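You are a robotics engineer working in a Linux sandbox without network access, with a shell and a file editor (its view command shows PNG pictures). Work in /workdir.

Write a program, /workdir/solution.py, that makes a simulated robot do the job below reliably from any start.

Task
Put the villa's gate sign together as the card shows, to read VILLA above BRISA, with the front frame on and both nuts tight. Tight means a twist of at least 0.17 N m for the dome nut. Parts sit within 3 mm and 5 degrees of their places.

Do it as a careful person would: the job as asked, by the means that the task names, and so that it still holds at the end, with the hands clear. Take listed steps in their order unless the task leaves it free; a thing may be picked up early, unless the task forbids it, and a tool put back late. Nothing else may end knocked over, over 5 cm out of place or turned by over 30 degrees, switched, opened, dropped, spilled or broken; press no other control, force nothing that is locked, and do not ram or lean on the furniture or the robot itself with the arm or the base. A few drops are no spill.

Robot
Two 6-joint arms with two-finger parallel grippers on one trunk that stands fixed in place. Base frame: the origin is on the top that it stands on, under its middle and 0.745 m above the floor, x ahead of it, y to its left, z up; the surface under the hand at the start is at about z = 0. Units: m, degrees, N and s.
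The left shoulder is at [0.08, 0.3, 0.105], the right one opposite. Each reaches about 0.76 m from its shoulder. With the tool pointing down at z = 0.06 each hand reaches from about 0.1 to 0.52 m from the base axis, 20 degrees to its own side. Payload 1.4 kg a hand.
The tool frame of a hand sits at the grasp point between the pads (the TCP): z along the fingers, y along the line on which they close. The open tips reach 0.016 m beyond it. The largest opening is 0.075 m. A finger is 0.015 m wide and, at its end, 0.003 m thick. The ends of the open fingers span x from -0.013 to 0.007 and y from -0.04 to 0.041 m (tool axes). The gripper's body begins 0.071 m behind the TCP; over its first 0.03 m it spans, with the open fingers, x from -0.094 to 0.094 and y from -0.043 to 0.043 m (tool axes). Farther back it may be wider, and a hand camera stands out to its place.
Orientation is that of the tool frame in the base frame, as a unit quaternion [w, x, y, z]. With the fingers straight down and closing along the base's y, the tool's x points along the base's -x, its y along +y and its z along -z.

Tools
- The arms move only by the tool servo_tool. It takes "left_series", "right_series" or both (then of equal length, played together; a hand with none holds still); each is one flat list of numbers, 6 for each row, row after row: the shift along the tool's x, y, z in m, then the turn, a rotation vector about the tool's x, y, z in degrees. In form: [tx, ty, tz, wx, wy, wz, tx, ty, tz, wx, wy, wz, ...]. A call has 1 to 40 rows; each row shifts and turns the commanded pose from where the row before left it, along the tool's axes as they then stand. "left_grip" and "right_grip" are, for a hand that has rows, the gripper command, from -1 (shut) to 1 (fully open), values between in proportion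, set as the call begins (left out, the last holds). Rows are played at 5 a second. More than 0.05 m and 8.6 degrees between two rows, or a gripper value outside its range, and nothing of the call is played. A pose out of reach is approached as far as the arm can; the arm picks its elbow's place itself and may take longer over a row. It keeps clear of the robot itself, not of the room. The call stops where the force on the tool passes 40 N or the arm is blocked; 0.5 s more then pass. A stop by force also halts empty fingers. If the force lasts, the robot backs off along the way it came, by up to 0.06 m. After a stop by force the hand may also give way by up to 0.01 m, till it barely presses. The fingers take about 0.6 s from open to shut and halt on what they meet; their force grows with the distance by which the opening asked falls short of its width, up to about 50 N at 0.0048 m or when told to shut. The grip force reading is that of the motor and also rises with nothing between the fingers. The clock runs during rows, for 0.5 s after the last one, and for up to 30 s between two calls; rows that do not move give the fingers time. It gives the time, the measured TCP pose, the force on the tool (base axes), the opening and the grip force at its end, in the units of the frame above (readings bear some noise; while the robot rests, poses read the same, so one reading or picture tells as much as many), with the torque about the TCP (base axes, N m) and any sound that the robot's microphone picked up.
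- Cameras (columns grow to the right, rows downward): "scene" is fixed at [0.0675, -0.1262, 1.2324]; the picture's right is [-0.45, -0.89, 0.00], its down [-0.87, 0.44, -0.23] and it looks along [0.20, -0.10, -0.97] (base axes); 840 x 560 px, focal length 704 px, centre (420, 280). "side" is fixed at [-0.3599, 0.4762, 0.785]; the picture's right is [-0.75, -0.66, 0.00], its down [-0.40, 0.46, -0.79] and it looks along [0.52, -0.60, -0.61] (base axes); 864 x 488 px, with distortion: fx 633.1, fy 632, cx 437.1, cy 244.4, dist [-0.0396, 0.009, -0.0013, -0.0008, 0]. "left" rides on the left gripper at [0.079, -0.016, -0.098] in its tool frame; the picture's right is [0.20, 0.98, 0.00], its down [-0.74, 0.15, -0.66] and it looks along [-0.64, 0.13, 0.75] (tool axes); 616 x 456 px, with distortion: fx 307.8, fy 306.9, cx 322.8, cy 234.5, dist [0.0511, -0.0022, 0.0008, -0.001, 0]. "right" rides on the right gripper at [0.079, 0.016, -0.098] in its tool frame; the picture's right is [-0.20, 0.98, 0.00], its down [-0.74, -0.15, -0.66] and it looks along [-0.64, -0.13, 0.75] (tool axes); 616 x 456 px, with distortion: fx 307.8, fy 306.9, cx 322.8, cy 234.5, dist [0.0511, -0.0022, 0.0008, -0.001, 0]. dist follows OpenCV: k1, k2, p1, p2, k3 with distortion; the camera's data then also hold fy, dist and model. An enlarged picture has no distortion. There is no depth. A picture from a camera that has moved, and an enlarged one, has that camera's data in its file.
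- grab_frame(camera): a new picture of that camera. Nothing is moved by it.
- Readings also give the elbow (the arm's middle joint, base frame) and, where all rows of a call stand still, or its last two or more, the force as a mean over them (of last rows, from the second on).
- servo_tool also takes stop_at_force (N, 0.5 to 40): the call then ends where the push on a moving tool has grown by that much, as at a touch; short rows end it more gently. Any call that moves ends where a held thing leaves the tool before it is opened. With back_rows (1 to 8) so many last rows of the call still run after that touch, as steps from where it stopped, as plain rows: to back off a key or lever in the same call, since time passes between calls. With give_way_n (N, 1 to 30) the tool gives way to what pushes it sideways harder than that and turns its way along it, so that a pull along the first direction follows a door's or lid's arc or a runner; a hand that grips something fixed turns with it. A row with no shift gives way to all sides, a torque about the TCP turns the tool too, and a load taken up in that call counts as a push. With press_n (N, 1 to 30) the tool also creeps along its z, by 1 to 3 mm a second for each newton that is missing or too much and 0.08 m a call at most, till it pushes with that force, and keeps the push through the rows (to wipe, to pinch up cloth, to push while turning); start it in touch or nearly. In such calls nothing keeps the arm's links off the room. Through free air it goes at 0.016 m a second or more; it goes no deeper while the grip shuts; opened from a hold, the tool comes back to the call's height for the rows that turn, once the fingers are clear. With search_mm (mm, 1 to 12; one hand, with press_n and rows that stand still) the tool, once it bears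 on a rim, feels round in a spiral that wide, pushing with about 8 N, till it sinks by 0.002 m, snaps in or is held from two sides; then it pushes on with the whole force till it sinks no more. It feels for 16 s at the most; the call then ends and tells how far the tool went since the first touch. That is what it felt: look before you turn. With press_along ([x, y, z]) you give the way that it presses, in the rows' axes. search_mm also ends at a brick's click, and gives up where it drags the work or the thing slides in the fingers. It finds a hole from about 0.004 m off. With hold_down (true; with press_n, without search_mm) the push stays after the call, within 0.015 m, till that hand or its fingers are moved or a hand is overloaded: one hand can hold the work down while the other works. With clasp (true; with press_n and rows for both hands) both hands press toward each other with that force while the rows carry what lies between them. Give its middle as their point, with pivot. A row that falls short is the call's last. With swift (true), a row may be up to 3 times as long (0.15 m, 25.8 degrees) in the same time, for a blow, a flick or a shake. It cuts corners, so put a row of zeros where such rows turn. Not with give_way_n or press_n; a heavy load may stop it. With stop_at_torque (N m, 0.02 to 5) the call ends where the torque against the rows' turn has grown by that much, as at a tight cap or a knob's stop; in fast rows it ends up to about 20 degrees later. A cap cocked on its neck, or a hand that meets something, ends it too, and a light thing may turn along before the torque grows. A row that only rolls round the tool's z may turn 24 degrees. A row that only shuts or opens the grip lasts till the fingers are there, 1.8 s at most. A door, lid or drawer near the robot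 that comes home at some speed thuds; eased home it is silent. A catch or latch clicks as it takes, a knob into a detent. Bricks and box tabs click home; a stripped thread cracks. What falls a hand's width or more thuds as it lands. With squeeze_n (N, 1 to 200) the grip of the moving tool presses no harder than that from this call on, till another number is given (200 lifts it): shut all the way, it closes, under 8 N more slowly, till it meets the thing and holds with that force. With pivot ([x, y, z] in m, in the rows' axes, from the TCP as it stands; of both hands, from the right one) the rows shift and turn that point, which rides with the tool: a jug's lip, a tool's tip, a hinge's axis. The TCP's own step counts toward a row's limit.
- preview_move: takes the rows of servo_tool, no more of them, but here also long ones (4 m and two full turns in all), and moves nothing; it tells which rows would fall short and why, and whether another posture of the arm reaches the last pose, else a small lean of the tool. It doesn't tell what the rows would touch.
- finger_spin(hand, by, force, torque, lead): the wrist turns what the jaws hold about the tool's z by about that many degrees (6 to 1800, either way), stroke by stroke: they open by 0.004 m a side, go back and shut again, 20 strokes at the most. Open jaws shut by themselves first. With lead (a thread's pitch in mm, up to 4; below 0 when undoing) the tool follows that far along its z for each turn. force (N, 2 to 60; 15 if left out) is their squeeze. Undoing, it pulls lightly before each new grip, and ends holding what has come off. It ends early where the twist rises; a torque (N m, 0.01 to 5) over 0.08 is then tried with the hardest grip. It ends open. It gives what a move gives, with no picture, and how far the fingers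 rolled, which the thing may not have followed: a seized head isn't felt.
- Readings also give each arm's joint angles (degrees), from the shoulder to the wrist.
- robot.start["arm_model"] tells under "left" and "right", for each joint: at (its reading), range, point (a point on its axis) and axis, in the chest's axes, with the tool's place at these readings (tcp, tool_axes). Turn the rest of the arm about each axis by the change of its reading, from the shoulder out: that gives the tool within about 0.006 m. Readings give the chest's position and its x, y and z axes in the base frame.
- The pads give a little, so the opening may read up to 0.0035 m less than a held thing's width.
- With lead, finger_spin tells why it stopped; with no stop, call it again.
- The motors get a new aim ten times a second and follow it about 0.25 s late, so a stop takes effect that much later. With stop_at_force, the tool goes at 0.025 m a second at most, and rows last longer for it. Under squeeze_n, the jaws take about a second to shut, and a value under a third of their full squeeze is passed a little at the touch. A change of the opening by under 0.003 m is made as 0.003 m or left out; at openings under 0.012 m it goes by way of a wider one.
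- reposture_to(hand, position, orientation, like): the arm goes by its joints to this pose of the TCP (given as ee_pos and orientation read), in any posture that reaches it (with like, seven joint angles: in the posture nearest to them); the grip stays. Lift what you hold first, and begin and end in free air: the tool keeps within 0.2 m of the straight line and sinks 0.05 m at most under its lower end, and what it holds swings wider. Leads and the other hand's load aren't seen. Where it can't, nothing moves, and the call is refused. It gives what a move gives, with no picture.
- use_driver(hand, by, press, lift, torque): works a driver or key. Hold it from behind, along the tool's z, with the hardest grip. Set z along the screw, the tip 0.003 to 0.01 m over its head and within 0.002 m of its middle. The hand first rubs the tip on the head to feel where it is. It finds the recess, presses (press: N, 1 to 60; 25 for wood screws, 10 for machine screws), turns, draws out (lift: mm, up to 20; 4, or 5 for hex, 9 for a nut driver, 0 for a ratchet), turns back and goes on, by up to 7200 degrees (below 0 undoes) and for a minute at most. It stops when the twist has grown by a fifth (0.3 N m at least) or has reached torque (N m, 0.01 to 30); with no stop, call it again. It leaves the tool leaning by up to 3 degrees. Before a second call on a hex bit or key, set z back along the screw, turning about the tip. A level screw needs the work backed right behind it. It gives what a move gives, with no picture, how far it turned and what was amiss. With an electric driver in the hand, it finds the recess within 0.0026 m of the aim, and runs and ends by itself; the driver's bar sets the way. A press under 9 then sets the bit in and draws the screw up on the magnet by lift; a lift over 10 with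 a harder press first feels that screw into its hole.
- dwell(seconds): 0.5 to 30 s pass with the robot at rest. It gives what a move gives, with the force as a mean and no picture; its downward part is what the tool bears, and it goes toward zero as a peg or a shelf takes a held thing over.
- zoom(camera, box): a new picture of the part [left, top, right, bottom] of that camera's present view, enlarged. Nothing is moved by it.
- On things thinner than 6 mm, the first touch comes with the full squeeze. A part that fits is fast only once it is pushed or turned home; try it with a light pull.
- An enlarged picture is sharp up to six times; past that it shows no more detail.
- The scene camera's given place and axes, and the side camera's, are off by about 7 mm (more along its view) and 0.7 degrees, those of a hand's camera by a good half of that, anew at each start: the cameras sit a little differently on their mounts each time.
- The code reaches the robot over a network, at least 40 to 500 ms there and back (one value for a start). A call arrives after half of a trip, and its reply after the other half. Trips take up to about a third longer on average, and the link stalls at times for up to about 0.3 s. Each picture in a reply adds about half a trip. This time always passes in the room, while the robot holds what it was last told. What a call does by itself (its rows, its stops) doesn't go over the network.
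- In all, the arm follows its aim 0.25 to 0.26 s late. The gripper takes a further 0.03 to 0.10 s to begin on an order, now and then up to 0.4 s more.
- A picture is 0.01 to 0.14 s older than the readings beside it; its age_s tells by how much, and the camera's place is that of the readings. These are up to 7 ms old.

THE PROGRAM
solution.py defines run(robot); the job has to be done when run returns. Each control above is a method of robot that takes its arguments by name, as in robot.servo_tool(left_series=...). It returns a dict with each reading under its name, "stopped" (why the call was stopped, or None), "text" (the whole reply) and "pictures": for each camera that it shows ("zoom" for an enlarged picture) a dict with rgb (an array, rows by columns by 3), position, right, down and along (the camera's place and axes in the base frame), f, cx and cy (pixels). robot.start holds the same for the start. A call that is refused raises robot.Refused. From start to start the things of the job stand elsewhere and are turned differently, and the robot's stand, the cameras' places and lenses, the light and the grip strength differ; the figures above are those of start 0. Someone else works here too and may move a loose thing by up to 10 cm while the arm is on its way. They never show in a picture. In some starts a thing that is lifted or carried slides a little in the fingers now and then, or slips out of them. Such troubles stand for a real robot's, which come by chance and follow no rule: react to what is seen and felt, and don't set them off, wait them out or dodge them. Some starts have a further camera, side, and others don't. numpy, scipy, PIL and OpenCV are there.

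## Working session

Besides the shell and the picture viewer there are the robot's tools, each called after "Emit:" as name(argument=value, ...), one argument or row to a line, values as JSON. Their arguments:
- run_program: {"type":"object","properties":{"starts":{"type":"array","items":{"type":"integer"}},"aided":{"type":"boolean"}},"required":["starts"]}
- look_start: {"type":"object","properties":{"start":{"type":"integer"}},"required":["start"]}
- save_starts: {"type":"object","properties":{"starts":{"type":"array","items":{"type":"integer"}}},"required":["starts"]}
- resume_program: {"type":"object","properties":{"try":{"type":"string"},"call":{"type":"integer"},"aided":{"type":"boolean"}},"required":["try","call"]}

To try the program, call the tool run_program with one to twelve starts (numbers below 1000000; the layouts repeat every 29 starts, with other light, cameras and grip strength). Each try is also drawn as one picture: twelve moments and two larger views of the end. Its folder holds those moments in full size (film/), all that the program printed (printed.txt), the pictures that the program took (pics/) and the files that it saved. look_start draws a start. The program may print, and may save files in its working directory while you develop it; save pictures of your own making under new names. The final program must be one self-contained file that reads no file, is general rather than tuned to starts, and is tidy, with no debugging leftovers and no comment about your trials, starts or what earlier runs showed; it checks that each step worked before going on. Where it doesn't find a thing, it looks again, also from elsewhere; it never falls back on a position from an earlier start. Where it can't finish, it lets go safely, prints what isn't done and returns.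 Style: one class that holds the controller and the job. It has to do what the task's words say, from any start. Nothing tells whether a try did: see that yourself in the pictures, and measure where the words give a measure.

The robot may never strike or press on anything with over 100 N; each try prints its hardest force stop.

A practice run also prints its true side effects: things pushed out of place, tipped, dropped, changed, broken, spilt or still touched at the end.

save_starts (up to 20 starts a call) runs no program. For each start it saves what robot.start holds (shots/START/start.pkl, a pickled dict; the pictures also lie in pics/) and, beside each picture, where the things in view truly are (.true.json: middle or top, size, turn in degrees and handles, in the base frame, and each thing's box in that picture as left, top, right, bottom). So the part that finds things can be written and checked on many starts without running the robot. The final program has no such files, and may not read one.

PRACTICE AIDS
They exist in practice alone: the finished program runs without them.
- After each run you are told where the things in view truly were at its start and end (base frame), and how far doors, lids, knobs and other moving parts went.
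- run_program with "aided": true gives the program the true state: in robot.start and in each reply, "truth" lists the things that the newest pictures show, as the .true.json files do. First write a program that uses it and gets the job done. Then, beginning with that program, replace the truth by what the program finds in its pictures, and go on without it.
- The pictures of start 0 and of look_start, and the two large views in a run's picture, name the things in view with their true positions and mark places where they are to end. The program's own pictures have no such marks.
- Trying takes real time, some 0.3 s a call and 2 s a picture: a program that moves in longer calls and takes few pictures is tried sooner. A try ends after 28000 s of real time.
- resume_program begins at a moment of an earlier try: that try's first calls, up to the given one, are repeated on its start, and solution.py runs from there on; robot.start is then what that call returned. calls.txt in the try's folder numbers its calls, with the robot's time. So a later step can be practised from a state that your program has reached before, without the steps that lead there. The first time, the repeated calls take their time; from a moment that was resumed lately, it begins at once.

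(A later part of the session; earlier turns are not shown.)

```bash
cd /workdir && grep -E "##|end" runs/017_start0/trace.txt | cut -c10-230
```

```text
## cmd   1.5 turned   0.3 M [-0.01, -0.19, 0.07] F [0.0, -0.5, 0.3] sign [ 329.78 -258.12  -90.6 ] w 22.2 48.6
## cmd   3.0 turned   1.0 M [-0.01, -0.44, 0.17] F [-0.6, -0.3, 0.6] sign [ 329.78 -258.12  -90.6 ] w 22.2 48.6
## cmd   4.5 turned   1.8 M [0.15, -0.31, 0.28] F [-0.5, -2.0, -0.7] sign [ 329.78 -258.12  -90.6 ] w 22.2 48.3
## cmd   6.0 turned   3.6 M [0.03, -0.31, 0.22] F [-0.9, -0.4, 0.6] sign [ 330.12 -258.45  -90.81] w 22.2 48.2
## cmd   7.5 turned   4.7 M [0.02, -0.33, 0.21] F [-1.1, -1.1, 1.1] sign [ 330.12 -258.45  -90.81] w 22.2 48.1
## cmd   9.0 turned   6.2 M [-0.01, -0.36, 0.25] F [-1.9, -0.3, 0.5] sign [ 330.12 -258.45  -90.81] w 22.2 48.2
## cmd  10.5 turned   7.9 M [0.03, -0.07, 0.29] F [-0.1, -2.3, 1.9] sign [ 330.07 -258.25  -90.73] w 22.2 49.0
## cmd  12.0 turned   8.8 M [-0.04, -0.37, 0.34] F [-0.2, -1.4, 1.8] sign [ 330.07 -258.25  -90.73] w 22.2 48.2
## cmd  13.5 turned  10.3 M [0.08, -0.08, 0.33] F [-0.8, -1.7, 0.3] sign [ 330.07 -258.25  -90.73] w 22.2 48.3
## cmd  15.0 turned  11.4 M [-0.03, -0.45, 0.37] F [-2.2, -1.7, 0.3] sign [ 330.14 -258.23  -90.79] w 22.2 48.2
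## cmd  16.5 turned  12.7 M [0.08, -0.4, 0.42] F [-1.5, -0.8, 0.6] sign [ 330.14 -258.23  -90.79] w 22.3 48.4
## cmd  18.0 turned  14.5 M [0.12, -0.15, 0.45] F [-0.9, -1.1, 1.1] sign [ 330.14 -258.23  -90.79] w 22.3 48.3
## cmd  19.5 turned  15.6 M [0.04, -0.21, 0.5] F [-0.7, -1.4, -0.7] sign [ 330.11 -258.24  -90.78] w 22.3 48.8
## cmd  21.0 turned  17.0 M [0.08, 0.12, 0.47] F [1.9, -0.8, 0.7] sign [ 330.11 -258.24  -90.78] w 22.3 48.8
## cmd  22.5 turned  17.9 M [-0.02, -0.37, 0.54] F [-1.5, -0.6, -0.2] sign [ 330.11 -258.24  -90.78] w 22.3 49.1
## cmd  24.0 turned  19.2 M [0.0, -0.29, 0.57] F [-0.5, -0.7, 1.0] sign [ 330.37 -258.04  -90.93] w 22.3 48.7
## cmd  25.5 turned  20.7 M [-0.13, -0.36, 0.53] F [-0.9, -0.1, -0.5] sign [ 330.37 -258.04  -90.93] w 22.3 49.7
## cmd  27.0 turned  21.9 M [-0.07, -0.24, 0.56] F [-1.0, -1.8, -0.3] sign [ 330.37 -258.04  -90.93] w 22.3 48.9
## cmd  28.5 turned  23.3 M [-0.08, -0.35, 0.63] F [-1.8, 0.3, 0.3] sign [ 330.84 -257.53  -91.8 ] w 22.5 49.6
## cmd  30.0 turned  24.9 M [-0.07, -0.28, 0.62] F [-2.1, -0.4, 0.2] sign [ 330.84 -257.53  -91.8 ] w 22.5 50.0
## cmd  28.5 turned  25.0 M [-0.04, -0.18, 0.44] F [-1.3, 1.2, -0.4] sign [ 330.84 -257.53  -91.8 ] w 22.5 49.5
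## cmd  27.0 turned  24.9 M [-0.17, -0.24, 0.18] F [-1.0, 1.2, -0.7] sign [ 330.52 -256.87  -92.36] w 22.5 50.1
## cmd  25.5 turned  24.5 M [-0.16, -0.32, 0.18] F [-1.8, 0.3, -1.0] sign [ 330.52 -256.87  -92.36] w 22.5 49.8
## cmd  24.0 turned  23.7 M [0.02, -0.1, 0.07] F [-1.5, 0.4, 0.5] sign [ 330.52 -256.87  -92.36] w 22.3 49.6
## cmd  22.5 turned  22.6 M [-0.01, -0.11, -0.02] F [0.1, 0.7, 0.5] sign [ 330.47 -256.94  -92.21] w 22.3 48.8
## cmd  21.0 turned  21.8 M [-0.21, -0.2, -0.1] F [-1.4, 1.4, 0.0] sign [ 330.47 -256.94  -92.21] w 22.3 48.4
## cmd  19.5 turned  20.4 M [-0.08, -0.11, -0.22] F [-0.7, 1.7, 0.9] sign [ 330.47 -256.94  -92.21] w 22.2 47.8
## cmd  18.0 turned  19.5 M [-0.05, -0.25, -0.29] F [-2.5, 0.1, 0.2] sign [ 330.05 -256.5   -91.97] w 22.2 48.6
## cmd  16.5 turned  18.8 M [-0.19, -0.07, -0.34] F [-0.8, 1.1, 0.0] sign [ 330.05 -256.5   -91.97] w 22.3 48.7
## cmd  15.0 turned  17.5 M [-0.12, -0.06, -0.41] F [-1.0, 1.1, -0.3] sign [ 330.05 -256.5   -91.97] w 22.3 49.5
## cmd  13.5 turned  16.5 M [-0.17, -0.05, -0.48] F [-0.3, 1.4, 0.1] sign [ 329.74 -256.89  -91.23] w 22.3 49.3
## cmd  12.0 turned  15.0 M [-0.2, -0.01, -0.41] F [-0.5, 1.4, -0.7] sign [ 329.74 -256.89  -91.23] w 22.3 49.5
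## cmd  10.5 turned  13.8 M [-0.14, 0.0, -0.43] F [-0.1, 2.7, 0.4] sign [ 329.74 -256.89  -91.23] w 22.3 49.1
## cmd   9.0 turned  12.4 M [-0.16, 0.03, -0.5] F [-0.9, 1.7, -0.4] sign [ 329.81 -257.75  -89.93] w 22.5 49.1
## cmd   7.5 turned  11.0 M [-0.13, 0.08, -0.48] F [0.0, 2.2, 0.2] sign [ 329.81 -257.75  -89.93] w 22.5 49.9
## cmd   6.0 turned   9.8 M [-0.11, 0.03, -0.49] F [-0.4, 1.4, -0.5] sign [ 329.81 -257.75  -89.93] w 22.5 49.7
## cmd   4.5 turned   7.5 M [-0.08, 0.05, -0.39] F [0.1, 1.5, -0.1] sign [ 330.   -257.85  -89.46] w 22.5 49.7
## cmd   3.0 turned   6.6 M [-0.13, 0.08, -0.41] F [0.3, 0.2, -0.8] sign [ 330.   -257.85  -89.46] w 22.5 49.5
## cmd   1.5 turned   4.4 M [0.0, 0.08, -0.34] F [-0.5, 0.2, -0.1] sign [ 330.   -257.85  -89.46] w 22.5 49.6
## cmd   0.0 turned   2.5 M [-0.03, 0.1, -0.3] F [0.2, -0.4, -0.4] sign [ 329.61 -257.76  -89.5 ] w 22.5 49.6
## cmd  -1.5 turned   1.0 M [-0.03, 0.1, -0.23] F [0.6, 0.5, 0.4] sign [ 329.61 -257.76  -89.5 ] w 22.5 49.8
## cmd  -3.0 turned  -1.1 M [0.02, 0.06, -0.17] F [0.3, 0.5, 0.5] sign [ 329.61 -257.76  -89.5 ] w 22.5 49.4
## cmd  -4.5 turned  -2.5 M [-0.01, 0.07, -0.2] F [0.9, 0.5, -0.4] sign [ 329.46 -257.52  -89.37] w 22.5 49.4
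## cmd  -6.0 turned  -4.0 M [-0.04, 0.11, -0.17] F [0.5, 0.3, 0.6] sign [ 329.46 -257.52  -89.37] w 22.5 49.4
## cmd  -7.5 turned  -5.9 M [-0.02, 0.13, -0.19] F [0.8, -1.0, -0.3] sign [ 329.46 -257.52  -89.37] w 22.3 49.6
## cmd  -9.0 turned  -7.7 M [0.03, -0.08, -0.13] F [0.5, 0.7, 0.0] sign [ 329.33 -257.53  -89.37] w 22.3 49.7
```

```bash
cd /workdir && ls && wc -l parts/*.py exp/*.py && cat build.py && cat ex.sh && cat parts/a_geom.py
```

```text
C16.npy
__pycache__
an2.py
an3.py
build.py
core.py
dev.py
e1.py
e2.py
e3.py
e4.py
ex.sh
exp
gp.pkl
kd.pkl
kin.py
kin2.py
lg.py
m_fing.py
m_fing2.py
m_frame.py
m_sign.py
m_sign2.py
m_tile.py
m_tile2.py
meas.py
mont.py
o1.txt
o2.txt
offline.py
parts
pics
plotlog.py
resume.txt
runs
shots
solution.py
start0
sv.pkl
t1.py
t2.py
t3.py
t4.py
t5.py
t6.py
t7.py
tools_plot.py
tv.pkl
view
  133 parts/a_geom.py
  381 parts/b_vision.py
   63 parts/c_grasp.py
  673 parts/d_class.py
   50 parts/z_debug.py
   29 exp/x1.py
   25 exp/x2.py
   24 exp/x3.py
   13 exp/x4.py
   35 exp/x5.py
   10 exp/x6.py
 1436 total
import sys,re,glob
final='final' in sys.argv
s=''.join(open(f).read() for f in sorted(glob.glob('/workdir/parts/*.py')) if not (final and 'z_debug' in f))
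if final: s=''.join(l for l in s.splitlines(True) if not l.rstrip().endswith('#D'))
compile(s,'solution.py','exec'); open('/workdir/solution.py','w').write(s); print(len(s.splitlines()),'lines')
#!/bin/sh
cd /workdir && python3 build.py && cat exp/$1.py >> solution.py
"""Assembles the gate sign: letter tiles, front frame, two dome nuts.

Lengths are in mm and angles in radians inside this file; the robot's units are used only at its interface.
A part's frame has x along the reading direction, y toward the top of the sign and z up, with z = 0 under the part.
"""
from collections import Counter
from functools import lru_cache, partial

import cv2
import numpy as np
from scipy.spatial.transform import Rotation

DEG = np.pi / 180


# ---------------------------------------------------------------- rigid geometry (works on stacks of poses)

def pose(R=np.eye(3), p=(0, 0, 0)):
    R, p = np.asarray(R, float), np.asarray(p, float)
    T = np.zeros(np.broadcast_shapes(R.shape[:-2], p.shape[:-1]) + (4, 4))
    T[..., :3, :3], T[..., :3, 3], T[..., 3, 3] = R, p, 1
    return T


def shift(x=0, y=0, z=0):
    return pose(p=np.stack(np.broadcast_arrays(x, y, z), -1))


def turn(axis, angle):
    angle = np.asarray(angle, float)
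    i, j = (axis + 1) % 3, (axis + 2) % 3
    T = np.zeros(angle.shape + (4, 4))
    T[..., axis, axis] = T[..., 3, 3] = 1
    T[..., i, i] = T[..., j, j] = np.cos(angle)
    T[..., j, i], T[..., i, j] = np.sin(angle), -np.sin(angle)
    return T


def flat(x, y, yaw, z=0):
    return shift(x, y, z) @ turn(2, yaw)


def inverse(T):
    R = np.swapaxes(T[..., :3, :3], -1, -2)
    return pose(R, -(R @ T[..., :3, 3:])[..., 0])


def apply(T, points):
    return np.asarray(points, float) @ np.swapaxes(T[..., :3, :3], -1, -2) + T[..., None, :3, 3]


def to_pose(v):
    return pose(Rotation.from_rotvec(v[..., 3:]).as_matrix(), v[..., :3])


def to_vector(T):
    return np.concatenate([T[..., :3, 3], Rotation.from_matrix(T[..., :3, :3]).as_rotvec()], -1)


def yaw_of(T):
    return np.arctan2(T[..., 1, 0], T[..., 0, 0])


def tilt_of(T):
    return np.arccos(np.clip(np.abs(T[..., 2, 2]), 0, 1))


def level(T, z=0):
    return flat(T[0, 3], T[1, 3], yaw_of(T), z)


def gap(A, B):
    """Distance between two poses in the table's plane."""
    return np.linalg.norm(A[..., :2, 3] - B[..., :2, 3], axis=-1)


def nearest_rotation(M):
    u, _, v = np.linalg.svd(M)
    return u @ v


def box(x, y, z=(0,)):
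    return np.array([(a, b, c) for a in x for b in y for c in z], float)


# ---------------------------------------------------------------- the arms

SIDE = {"left": 1, "right": -1}
JOINT_LOW = np.array([-148, -88, 2, -88, 2, -118]) * DEG
JOINT_HIGH = np.array([148, 118, 175, 88, 178, 118]) * DEG
UPPER_ARM, FOREARM, WRIST = 264, (245, 60), 74
FLANGE = turn(1, np.pi / 2) @ shift(44, 0, 166.3)
DOWN = turn(1, np.pi)
TIP = 16


def arm_base(hand):
    return shift(60, 300 * SIDE[hand], 105)


def links(hand, q):
    """Frames of the upper arm, the forearm, the wrist and the tool. Both arms count their joints alike here."""
    upper = arm_base(hand) @ turn(2, q[..., 0]) @ shift(20) @ turn(1, q[..., 1])
    fore = upper @ shift(z=UPPER_ARM) @ turn(1, q[..., 2] - np.pi / 2)
    wrist = fore @ shift(FOREARM[0], 0, FOREARM[1]) @ turn(1, q[..., 3])
    return upper, fore, wrist, wrist @ shift(WRIST) @ turn(2, np.pi / 2 - q[..., 4]) @ turn(0, q[..., 5]) @ FLANGE


def forward(hand, q):
    return links(hand, q)[3]


def solve(hand, T):
    """Joint angles for a tool pose; not a number where it is out of reach."""
    W = inverse(arm_base(hand)) @ T @ inverse(FLANGE)
    swing = np.arctan2(W[..., 1, 3], W[..., 0, 3])
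    W = turn(2, -swing) @ W
    pitch = np.arctan2(-W[..., 0, 0], -W[..., 2, 0]) + np.pi / 2
    aside = np.arcsin(np.clip(W[..., 1, 0], -1, 1))
    rest = turn(2, -aside) @ turn(1, -pitch) @ W
    u, v = W[..., 0, 3] - 20 - WRIST * np.cos(pitch), W[..., 2, 3] + WRIST * np.sin(pitch)
    a, b, c = UPPER_ARM, np.hypot(*FOREARM), np.hypot(u, v)
    with np.errstate(invalid="ignore"):
        shoulder = np.arctan2(u, v) - np.arccos((a * a + c * c - b * b) / (2 * a * c))
        elbow = np.pi - np.arccos((a * a + b * b - c * c) / (2 * a * b)) + np.arctan2(FOREARM[1], FOREARM[0])
    return np.stack([swing, shoulder, elbow, pitch - shoulder - elbow + np.pi / 2, np.pi / 2 - aside,
                     np.arctan2(rest[..., 2, 1], rest[..., 1, 1])], -1)


def leeway(q):
    """How far a posture is from the ends of its joints and from a stretched elbow."""
    spare = np.minimum(np.minimum(q - JOINT_LOW, JOINT_HIGH - q).min(-1), (q[..., 2] - 24 * DEG) / 2)
    return np.nan_to_num(spare, nan=-1)
```

```bash
cd /workdir && cat parts/b_vision.py
```

```text
# ---------------------------------------------------------------- shapes of the parts

TILE_TOP, PLATE_TOP, WALL_TOP, BOSS_TOP, STUD_TOP, REST_TOP, FRAME_TOP, NUT_TOP = 9, 4, 9, 13.1, 26.2, 14, 5, 18.5
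STUD_X, ROW_Y, PITCH = 100, 33.5, 30.45
POT_TOP, CARD_TOP = 118, 280
MAP, CELL = np.array([-320, 800, -920, 920]), 2
WORDS = ("VILLA", "BRISA")
PLATE = [(118, -20), (118, 20), (85, 70.6), (-85, 70.6), (-118, 20), (-118, -20), (-85, -70.6), (85, -70.6)]
NUT_PROFILE = [(12, 0), (12.5, 0.5), (12.8, 1.6), (12.8, 9.8), (12.5, 11.3), (12, 11.8), (9.2, 15), (7.3, 16.6), (4, 18)]
LETTERS = {
    "V": [(3, [(-7.4, 9.6), (0.2, -9)]), (1.4, [(0.2, -10.5), (8, 9.6)]), (1.2, [(-11.2, 9.6), (-1.8, 9.6)]),
          (1.2, [(3.8, 9.6), (11.6, 9.6)])],
    "I": [(3, [(0, 9), (0, -10)]), (1.2, [(-5, 9.6), (5, 9.6)]), (1.2, [(-5, -10.4), (5, -10.4)])],
    "L": [(3, [(-3.8, 9), (-3.8, -10)]), (1.2, [(-9, 9.6), (1.8, 9.6)]),
          (1.4, [(-9, -10.4), (7, -10.2), (8.6, -4.5)])],
    "A": [(3, [(0, 8), (7.4, -10)]), (1.4, [(-0.4, 9.6), (-8, -10)]), (1.2, [(-5, -3.3), (4, -3.3)]),
          (1.2, [(-11.6, -10.4), (-3.5, -10.4)]), (1.2, [(1.8, -10.4), (11, -10.4)])],
    "B": [(3, [(-4, 9), (-4, -10)]), (1.2, [(-9, 9.6), (2, 9.6), (5, 7.5), (5, 2.5), (2, 0), (-4, 0)]),
          (1.2, [(2, 0), (6.5, -2.5), (6.5, -8), (3, -10.4), (-9, -10.4)]),
          (3, [(5.6, 6.5), (5.6, 3.5)]), (3, [(7.3, -3.5), (7.3, -7)])],
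    "R": [(3, [(-4.6, 9), (-4.6, -10)]), (1.2, [(-9.6, 9.6), (2, 9.6), (5, 7.5), (5, 2.3), (2, -0.5), (-4, -0.5)]),
          (1.2, [(-9.6, -10.4), (0.5, -10.4)]), (3, [(5.8, 6.5), (5.8, 3.3)]),
          (2.6, [(3.5, -1.5), (5.5, -4.5), (6.5, -9), (8.5, -10)])],
    "S": [(1.3, [(5.8, 4), (5.8, 9.5), (4, 8.3), (0, 9.7), (-4, 8.8), (-6, 6)]),
          (2.8, [(-5.8, 5), (-4.5, 2.3), (4, -1.8), (5.9, -5)]),
          (1.3, [(6, -6), (4, -9.5), (0, -10.5), (-5, -9), (-7, -10.3), (-7, -3.5)])],
}
BLUE_INSIDE, DARK_INSIDE, BRASS_INSIDE = np.eye(3)


def line(a, b, count, inset=0.08):
    """Points and directions along an edge. Seen from above, the inside lies to the left."""
    a, b = (np.append(p, 0)[:3].astype(float) for p in (a, b))
    return a + np.linspace(inset, 1 - inset, count)[:, None] * (b - a), np.tile((b - a) / np.linalg.norm(b - a), (count, 1))


def arc(centre, radius, angles, sense=1):
    c, s = np.cos(angles), np.sin(angles)
    return np.append(centre, 0)[:3] + np.c_[c, s, 0 * c] * radius, np.c_[-s, c, 0 * c] * sense


def skyline(edge, profile, eye):
    """Moves an edge to that point of its cross-section (outward, up) which stands out most for the eye."""
    points, along = edge
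    out = np.c_[along[:, 1], -along[:, 0], 0 * along[:, 0]]
    options = np.stack([points + out * a + (0, 0, b) for a, b in profile], 1)
    angle = np.arctan2(((options - eye) * out[:, None]).sum(-1), eye[2] - options[..., 2])
    return options[np.arange(len(points)), angle.argmax(1)], along


def flanks(centre, radius, low, high, eye, count):
    """The two straight outlines of an upright cylinder."""
    toward = eye[:2] - centre
    angles = np.arctan2(toward[1], toward[0]) + np.array([1, -1]) * np.arccos(min(radius / np.hypot(*toward), 1))
    right, left = arc(centre, radius, angles)[0][:, :2]
    return [line((*right, low), (*right, high), count), line((*left, high), (*left, low), count)]


def joined(edges, colour):
    points, along = (np.vstack(part) for part in zip(*edges))
    return points, along, np.tile(colour, (len(points), 1))


def tile_edges(eye, sides=True):
    w, end, band = 14.86, 28.9, 18
    x, t = np.linspace(13.5, -13.5, 20), np.linspace(0, 2 * np.pi, 14, endpoint=False)
    wave = np.c_[x, -20.36 - 1.15 * np.sin(x * 0.419), 0 * x], np.c_[-1 + 0 * x, 0.482 * np.cos(x * 0.419), 0 * x]
    dot = np.c_[5.97 * np.cos(t), 22.24 - 3.1 * np.sin(t), 0 * t], np.c_[-5.97 * np.sin(t), -3.1 * np.cos(t), 0 * t]
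    edges = [line((w, end), (-w, end), 12), line((-w, band), (w, band), 14), line((-w, -end), (w, -end), 12), wave, dot]
    if sides:
        edges += [line((-w, end), (-w, band), 7, 0.15), line((w, band), (w, end), 7, 0.15),
                  line((w, -end), (w, -21), 6, 0.15), line((-w, -21), (-w, -end), 6, 0.15)]
    points, along, colour = joined(edges, BLUE_INSIDE)
    return points + (0, 0, TILE_TOP), along, colour


laid_tile_edges = partial(tile_edges, sides=False)


def sign_edges(eye, framed=False):
    edges = []
    for a, b in zip(PLATE, PLATE[1:] + PLATE[:1]):
        profile = [(-0.3, 0), (0, 0.4), (0, PLATE_TOP - 0.4), (-0.3, PLATE_TOP)]
        points, along = line(a, b, 44 if a[1] == b[1] else 18, 0.04)
        if a[1] == b[1]:
            profile += [(-3.75, WALL_TOP)] + [(0, BOSS_TOP + FRAME_TOP)] * framed
        points, along = skyline((points, along), profile, eye)
        keep = ((np.abs(points[:, 0]) > 47) | (points[:, 1] < 60)) & (points[:, 2] < BOSS_TOP)
        edges.append((points[keep], along[keep]))
    studs = [edge for x in (-STUD_X, STUD_X) for edge in flanks(np.array([x, 0]), 2.9, 19.5, STUD_TOP - 1.2, eye, 4)]
    return tuple(np.vstack(pair) for pair in zip(joined(edges, DARK_INSIDE), joined(studs, -DARK_INSIDE)))


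def frame_edges(eye):
    edges = []
    for s in (1, -1):
        for a, b, count in (((85, 70.7), (-85, 70.7), 34), ((85, 14), (85, 70.7), 12), ((85, -70.7), (85, -14), 12),
                            ((-74, 60), (74, 60), 30), ((74, 60), (74, 6.9), 12), ((74, 6.9), (-74, 6.9), 30),
                            ((-74, 6.9), (-74, 60), 12)):
            edges.append(line(np.multiply(a, s), np.multiply(b, s), count, 0.06))
        edges.append(arc((STUD_X * s, 0), 12.95, np.linspace(-2.2, 2.2, 14) + (s < 0) * np.pi))
    profile = [(-0.3, 0), (0, 0.3), (0, FRAME_TOP - 0.3), (-0.3, FRAME_TOP)]
    return joined([skyline(edge, profile, eye) for edge in edges], DARK_INSIDE)


def nut_edges(eye):
    ring = arc((0, 0), 0, np.linspace(0, 2 * np.pi, 56, endpoint=False))
    return joined([skyline(ring, NUT_PROFILE, eye)] + flanks(np.zeros(2), 12.8, 1.6, 9.8, eye, 6), BRASS_INSIDE)


def finger_edges(eye, opening=75):
    edges = []
    for s in (1, -1):
        corners = np.array([(-29.7, 0.2, -11.8), (-5.6, 0, 15.9), (5.7, 0, 16), (5.8, 1.3, 16.15), (5.8, 2.1, 16.15),
                            (5.4, 2.9, 16.6), (5.5, 7.8, -11), (5.6, 16.4, -31.8)]) * (1, s, 1) + (0, s * opening / 2, 0)
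        for i, count in ((0, 14), (1, 8), (3, 4), (5, 14), (6, 10)):
            edges.append(line(*corners[i:i + 2][::-s], count, 0.12))
    return joined(edges, DARK_INSIDE)


def hand_blocks(opening):
    """Corners of convex blocks that cover the gripper as its own camera sees it."""
    fingers = [np.vstack([box(x, (s * opening / 2, s * (opening / 2 + thick)), (z,)) for x, thick, z in levels])
               for s in (1, -1) for levels in ((((-6.7, 6.3), 3.5, 17), ((-31, 6.3), 8.5, -11)),
                                               (((-31, 6.3), 8.5, -11), ((-70, 6.3), 30, -62)))]
    return fingers + [box((-94, 8), (-62, 62), (-58, -100))]


def rectangle(x0, x1, y0, y1):
    return np.array([(x0, y0), (x1, y0), (x1, y1), (x0, y1)], float)


def disc(x, y, a, b=None):
    return arc((x, y), (a, b or a, 0), np.linspace(0, 2 * np.pi, 24))[0][:, :2]


def prism(polygon, low, high):
    return np.vstack([np.c_[polygon, np.full(len(polygon), z)] for z in (low, high)])


WOOD, IRON, WHITE, BLUE, TEAL, YELLOW, BRASS = ((160, 128, 90), (52, 50, 50), (185, 180, 165), (35, 55, 125),
                                                (60, 115, 135), (190, 160, 40), (135, 90, 30))
TONES = np.array([[0.17, 1, 0], [0.17, -1, -1], [0.17, 0, 1]], np.float32)
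TILE_SHAPE = rectangle(-15, 15, -29, 29)
FRAME_SHAPES = [rectangle(-85, 85, 60, 70.7), rectangle(-85, 85, -70.7, -60), rectangle(-STUD_X, STUD_X, -7, 7),
                rectangle(74, 85, -70, 70), rectangle(-85, -74, -70, 70), disc(STUD_X, 0, 13), disc(-STUD_X, 0, 13)]
REST_SHAPES = [rectangle(47, 61, -78, 78), rectangle(-61, -47, -78, 78)]
SIGN_SHAPES = [np.array(PLATE, float), disc(-25, 85, 16), disc(25, 85, 16)]
# For each kind of part: half the size of its template, the step, the turns to try, and the coloured polygons.
LOOKS = {
    "tile": (35, 2.5, range(0, 360, 10), [(WHITE, TILE_SHAPE), (BLUE, rectangle(-15, 15, 18, 29)),
                                          (YELLOW, disc(0, 22.2, 6, 3.1)), (TEAL, rectangle(-15, 15, -29, -20.4)),
                                          ((140, 140, 150), rectangle(-8, 8, -11, 10))]),
    "nut": (22, 2, [0], [(BRASS, disc(0, 0, 13))]),
    "sign": (130, 5, range(0, 360, 6), [(IRON, shape) for shape in SIGN_SHAPES]),
    "frame": (116, 4, range(-180, 0, 4), [(IRON, shape) for shape in FRAME_SHAPES + REST_SHAPES]),
}
EDGES = {"tile": tile_edges, "nut": nut_edges, "sign": sign_edges, "frame": frame_edges}
FACE = {"tile": TILE_TOP, "nut": 9, "sign": PLATE_TOP, "frame": FRAME_TOP / 2}


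# ---------------------------------------------------------------- seeing

def camera_pose(picture):
    axes = np.array([picture["right"], picture["down"], picture["along"]], float).T
    return pose(nearest_rotation(axes), np.multiply(picture["position"], 1000))


def make_view(picture, T):
    """A picture with its lens and pose, cues that are low on blue, on iron and on brass, and a mask of what to ignore."""
    rgb = picture["rgb"].astype(np.float32)
    cues = rgb[..., 0] - rgb[..., 2], rgb.max(-1) - 0.4 * rgb.min(-1), np.log(rgb + 12) @ np.float32([-40, -80, 120])
    return {"image": rgb, "cues": np.dstack(cues), "hidden": np.zeros(rgb.shape[:2], np.uint8), "pose": T,
            "f": picture["f"], "cx": picture["cx"], "cy": picture["cy"]}


def project(view, points):
    P = apply(inverse(view["pose"]), points)
    depth = np.maximum(P[..., 2], 1)
    return P[..., :2] / depth[..., None] * view["f"] + (view["cx"], view["cy"]), depth


def sample(image, uv, outside=0):
    uv = (uv - 0.5).astype(np.float32)
    return cv2.remap(image, uv[..., 0], uv[..., 1], cv2.INTER_LINEAR, borderValue=(outside,) * 4)


def plane_grid(x0, x1, y0, y1, step):
    x, y = np.meshgrid(np.arange(x0, x1, step) + step / 2, np.arange(y0, y1, step) + step / 2)
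    return np.stack([x, y, 0 * x], -1)


def colours(view, grid):
    """Log brightness, redness and blueness at the points of a grid; not a number where they are not in view."""
    uv, depth = project(view, grid)
    blur = 0.4 * np.linalg.norm(grid[0, 1] - grid[0, 0]) * view["f"] / np.median(depth)
    image = cv2.GaussianBlur(view["image"], (0, 0), float(np.clip(blur, 0.3, 8)))
    image[view["hidden"] > 0] = np.nan
    return np.log(sample(image, uv, np.nan) + 12) @ TONES


def hide(view, blocks):
    for block in blocks:
        hull = cv2.convexHull(np.clip(project(view, block)[0], -9999, 9999).astype(np.int32))
        cv2.fillConvexPoly(view["hidden"], hull, 1)


@lru_cache(maxsize=None)
def template(kind, degrees):
    half, step, _, shapes = LOOKS[kind]
    count = 4 * round(half / step)
    image = np.full((2 * count, 2 * count, 3), WOOD, np.float32)
    for colour, polygon in shapes:
        corners = polygon @ turn(2, degrees * DEG)[:2, :2].T * 4 / step + count - 0.5
        cv2.fillPoly(image, [np.round(corners).astype(np.int32)], colour)
    return np.log(cv2.resize(image, None, fx=0.25, fy=0.25, interpolation=cv2.INTER_AREA) + 12) @ TONES


def spot(view, kind, z, bounds):
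    """Places within bounds (x0, x1, y0, y1) that look like a part, best first, as (likeness, pose)."""
    half, step, angles, _ = LOOKS[kind]
    grid = plane_grid(*np.add(bounds, (-half, half, -half, half)), step) + (0, 0, z + FACE[kind])
    image = colours(view, grid)
    if np.isnan(image).all():
        return []
    image = np.nan_to_num(image - np.nanmedian(image, (0, 1)))
    pattern = template(kind, 0)
    size, ones = len(pattern), np.ones(pattern.shape[:2], np.float32)
    total = [cv2.matchTemplate(image[..., i], ones, cv2.TM_CCORR) for i in range(3)]
    spread = cv2.matchTemplate((image ** 2).sum(-1), ones, cv2.TM_CCORR) - sum(t * t for t in total) / ones.size
    scores = np.stack([cv2.matchTemplate(image, template(kind, angle), cv2.TM_CCOEFF) for angle in angles])
    best = 2 * scores.max(0) / (spread + pattern.var((0, 1)).sum() * ones.size)
    peaks = np.argwhere((best == cv2.dilate(best, np.ones((size // 2 | 1,) * 2))) & (best > 0.25))
    found = [(best[j, i], flat(*grid[j, i, :2] + (size - 1) * step / 2, angles[scores[:, j, i].argmax()] * DEG, z))
             for j, i in peaks]
    return sorted(found, key=lambda item: -item[0])


def outline(view, T, model):
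    """The model's visible edge points with their colour cues, pixels, outward normals and pixels per mm."""
    points, along, colour = model(apply(inverse(T), view["pose"][None, :3, 3])[0])
    uv, depth = project(view, apply(T, points))
    tangent = project(view, apply(T, points + 0.05 * along))[0] - uv
    normal = tangent[:, ::-1] * (-1, 1) / (np.linalg.norm(tangent, axis=1, keepdims=True) + 1e-9)
    seen = ((sample(view["hidden"], uv[:, None], 1)[:, 0] == 0) & (uv > 5).all(1)
            & (uv < np.array(view["image"].shape[1::-1]) - 5).all(1))
    return points[seen], colour[seen], uv[seen], normal[seen], view["f"] / depth[seen]


def sweep(view, model, guess, radius, width):
    """Slides the model's outline across the picture. Returns the pose with the best contrast and that contrast."""
    points, colour, uv, normal, scale = outline(view, guess, model)
    if len(points) < 8:
        return guess, 0
    count = int(np.ceil(1.5 * radius / width))
    offsets = plane_grid(-count - 0.5, count, -count - 0.5, count, 1).reshape(-1, 3) * radius / count
    image = cv2.GaussianBlur(view["cues"], (0, 0), float(np.clip(0.5 * width * scale.mean(), 0.5, 8)))
    spots = uv[:, None] + offsets[:, :2] * scale[:, None, None]
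    across = (normal * width * scale[:, None])[:, None]
    rise = ((sample(image, spots + across, np.nan) - sample(image, spots - across, np.nan)) * colour[:, None]).sum(-1)
    score = (np.nan_to_num(np.tanh(rise / 35)) * (sample(view["hidden"], spots, 1) == 0)).mean(0)
    return pose(p=view["pose"][:3, :3] @ offsets[score.argmax()]) @ guess, score.max()


def find_edges(view, T, model, reach):
    """Looks for the model's edges within reach. Returns model points, image normals, found pixels, and which count."""
    points, colour, uv, normal, scale = outline(view, T, model)
    if not len(points):
        return points, normal, uv, np.zeros(0, bool)
    step = np.maximum(reach * scale / 24, 0.25)
    count, half = 24, int(np.clip(1.2 / np.median(step), 1, 5) + 0.5)
    offsets = np.arange(-count - half, count + half + 1) * step[:, None]
    spots = uv[:, None] + offsets[..., None] * normal[:, None]
    profile = sum(sample(view["cues"], spots + k * normal[:, None, ::-1] * (1, -1)) for k in (-2, -1, 0, 1, 2)) / 5
    value = (profile * colour[:, None]).sum(-1)
    rise = value[:, 2 * half:] - value[:, :-2 * half]
    rise *= sample(view["hidden"], spots[:, half:-half], 1) == 0
    peak = (rise * np.exp(-0.5 * (np.arange(-count, count + 1) / count) ** 2))[:, 1:-1].argmax(1) + 1
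    a, b, c = (rise[np.arange(len(peak)), peak + k] for k in (-1, 0, 1))
    fine = np.clip(0.5 * (a - c) / np.minimum(a - 2 * b + c, -1e-6), -1, 1)
    good = (b >= a) & (b >= c) & (b > max(4, 0.15 * np.percentile(b, 80)))
    return points, normal, uv + normal * ((peak - count + fine) * step)[:, None], good


def fit(views, model, guess, slack, reaches):
    """Refines a pose on the edges in the views. Slack is the guess's uncertainty (mm, degrees) in its own axes.

    Returns the pose, the share of the visible edge points that agree with it, and their number.
    """
    T, prior = guess, np.diag(1 / (np.asarray(slack, float) * (1, 1, 1, DEG, DEG, DEG)) ** 2)
    for reach in reaches:
        found = [(view, *find_edges(view, T, model, reach)) for view in views]
        for _ in range(5):
            H, g, agree, visible = prior.copy(), -prior @ to_vector(inverse(guess) @ T), 0, 0
            for view, points, normal, target, good in found:
                M = inverse(view["pose"]) @ T
                P = apply(M, points)
                uv = P[:, :2] / P[:, 2:] * view["f"] + (view["cx"], view["cy"])
                pixel = P[:, 2] / view["f"]
                error = ((target - uv) * normal).sum(1) * pixel
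                push = np.c_[normal, -(normal * P[:, :2]).sum(1) / P[:, 2]] @ M[:3, :3]
                J, noise = np.c_[push, np.cross(points, push)], np.hypot(0.5 * pixel, 0.05)
                weight = good / noise ** 2 / (1 + (error / np.maximum(1.5 * noise, reach / 4)) ** 2) ** 2
                H, g = H + (J.T * weight) @ J, g + (J.T * weight) @ error
                agree, visible = agree + (good & (np.abs(error) < 2.5 * noise)).sum(), visible + len(good)
            T = T @ to_pose(np.linalg.solve(H, g))
    return T, agree / max(visible, 1), agree


def locate(view, model, guess, radius, slack):
    """The best fit within radius of a guess, as fit gives it."""
    reaches = [reach for reach in (16, 8, 4, 2, 1, 0.6) if reach <= max(radius, 2)]
    best = fit([view], model, guess, slack, reaches)
    if best[1] < 0.8 and radius > 2:
        start = sweep(view, model, guess, radius, np.clip(radius / 12, 0.7, 2))[0]
        best = max(best, *(fit([view], model, start, slack, reaches[-n:]) for n in (3, 5)), key=lambda result: result[2])
    return best


def read_letter(view, T):
    """The letter on a tile and its lead over the next best one."""
    grid = plane_grid(-13, 13, -14, 14, 0.5) + (0, 0, TILE_TOP)
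    tones = colours(view, apply(T, grid))
    ink = np.nan_to_num(np.nanmean(tones[..., 0]) - tones[..., 0]) if np.isfinite(tones).any() else 0 * grid[..., 0]
    scores = {}
    for letter, strokes in LETTERS.items():
        drawn = np.zeros((280, 260), np.float32)
        for width, stroke in strokes:
            cv2.polylines(drawn, [np.round((np.array(stroke) + (13, 14)) * 10).astype(np.int32)], False, 1, int(width * 10))
        drawn = cv2.GaussianBlur(cv2.resize(drawn, ink.shape[::-1], interpolation=cv2.INTER_AREA), (0, 0), 0.8)
        scores[letter] = np.corrcoef(drawn.ravel(), ink.ravel())[0, 1]
    first, second = sorted(scores, key=scores.get)[:-3:-1]
    return first, scores[first] - scores[second], scores[first]


def scenery(view, sign, frame):
    """Heights of the pots and the card over the map's cells; not a number where the view does not tell."""
    grid = plane_grid(*MAP, 2 * CELL)
    tones = colours(view, grid)
    unseen = np.isnan(tones[..., 0])
    middle = (grid[..., 0] > 100) & (grid[..., 0] < 500) & (np.abs(grid[..., 1]) < 500)
    light, red, blue = np.moveaxis(np.nan_to_num(tones - np.nanmedian(tones[middle], 0)), -1, 0)
    known = np.zeros(unseen.shape, np.uint8)
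    for T, shape in ((sign, rectangle(-125, 125, -78, 108)), (frame, rectangle(-120, 120, -85, 85))):
        if T is not None:
            paint(known, T, shape, 1, 0, 2 * CELL)

    def cleaned(mask, *steps):
        mask = (mask & (known == 0)).astype(np.uint8)
        for operation, size in steps:
            kernel = cv2.getStructuringElement(cv2.MORPH_ELLIPSE, (size // (2 * CELL) | 1,) * 2)
            mask = cv2.morphologyEx(mask, operation, kernel)
        return mask

    clay = cleaned((red > 0.14) & (light < 0.12), (cv2.MORPH_CLOSE, 14), (cv2.MORPH_OPEN, 10), (cv2.MORPH_CLOSE, 60),
                   (cv2.MORPH_OPEN, 40))
    for contour in cv2.findContours(clay, cv2.RETR_EXTERNAL, cv2.CHAIN_APPROX_SIMPLE)[0]:
        if np.ptp(contour[:, 0], axis=0).max() * 2 * CELL < 260:
            cv2.fillConvexPoly(clay, cv2.convexHull(contour), 1)
    eye = view["pose"][:3, 3]
    behind = eye[:2] + (grid[..., :2] - eye[:2]) * eye[2] / (eye[2] - 60)
    pots = clay & sample(clay | unseen, (behind - MAP[::2]) / (2 * CELL), 1)
    pots = cv2.dilate(pots, cv2.getStructuringElement(cv2.MORPH_ELLIPSE, (13, 13)))
    card = cleaned((blue - red > 0.28) & (grid[..., 0] > 430), (cv2.MORPH_CLOSE, 10), (cv2.MORPH_OPEN, 70))
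    depth = np.cumsum(np.maximum.accumulate(card, 1), 1) * 2 * CELL
    ramp = np.roll(np.minimum(3 * depth, CARD_TOP).astype(np.float32), -2, 1)
    heights = np.maximum(pots * np.float32(POT_TOP), cv2.dilate(ramp, np.ones((9, 1))))
    heights[unseen & (heights == 0)] = np.nan
    return cv2.resize(heights, None, fx=2, fy=2, interpolation=cv2.INTER_NEAREST)


def paint(heights, T, polygon, height, margin, cell=CELL):
    """Raises a map of heights over a polygon of the part at T."""
    corners = (apply(T, prism(polygon, 0, 0))[:len(polygon), :2] - MAP[::2]) / cell - 0.5
    corners, layer = [np.round(corners * 16).astype(np.int32)], np.zeros(heights.shape, np.uint8)
    cv2.fillPoly(layer, corners, 1, shift=4)
    if margin >= cell:
        cv2.polylines(layer, corners, True, 1, round(2 * margin / cell), shift=4)
    heights[(layer > 0) & (heights < height)] = height
```

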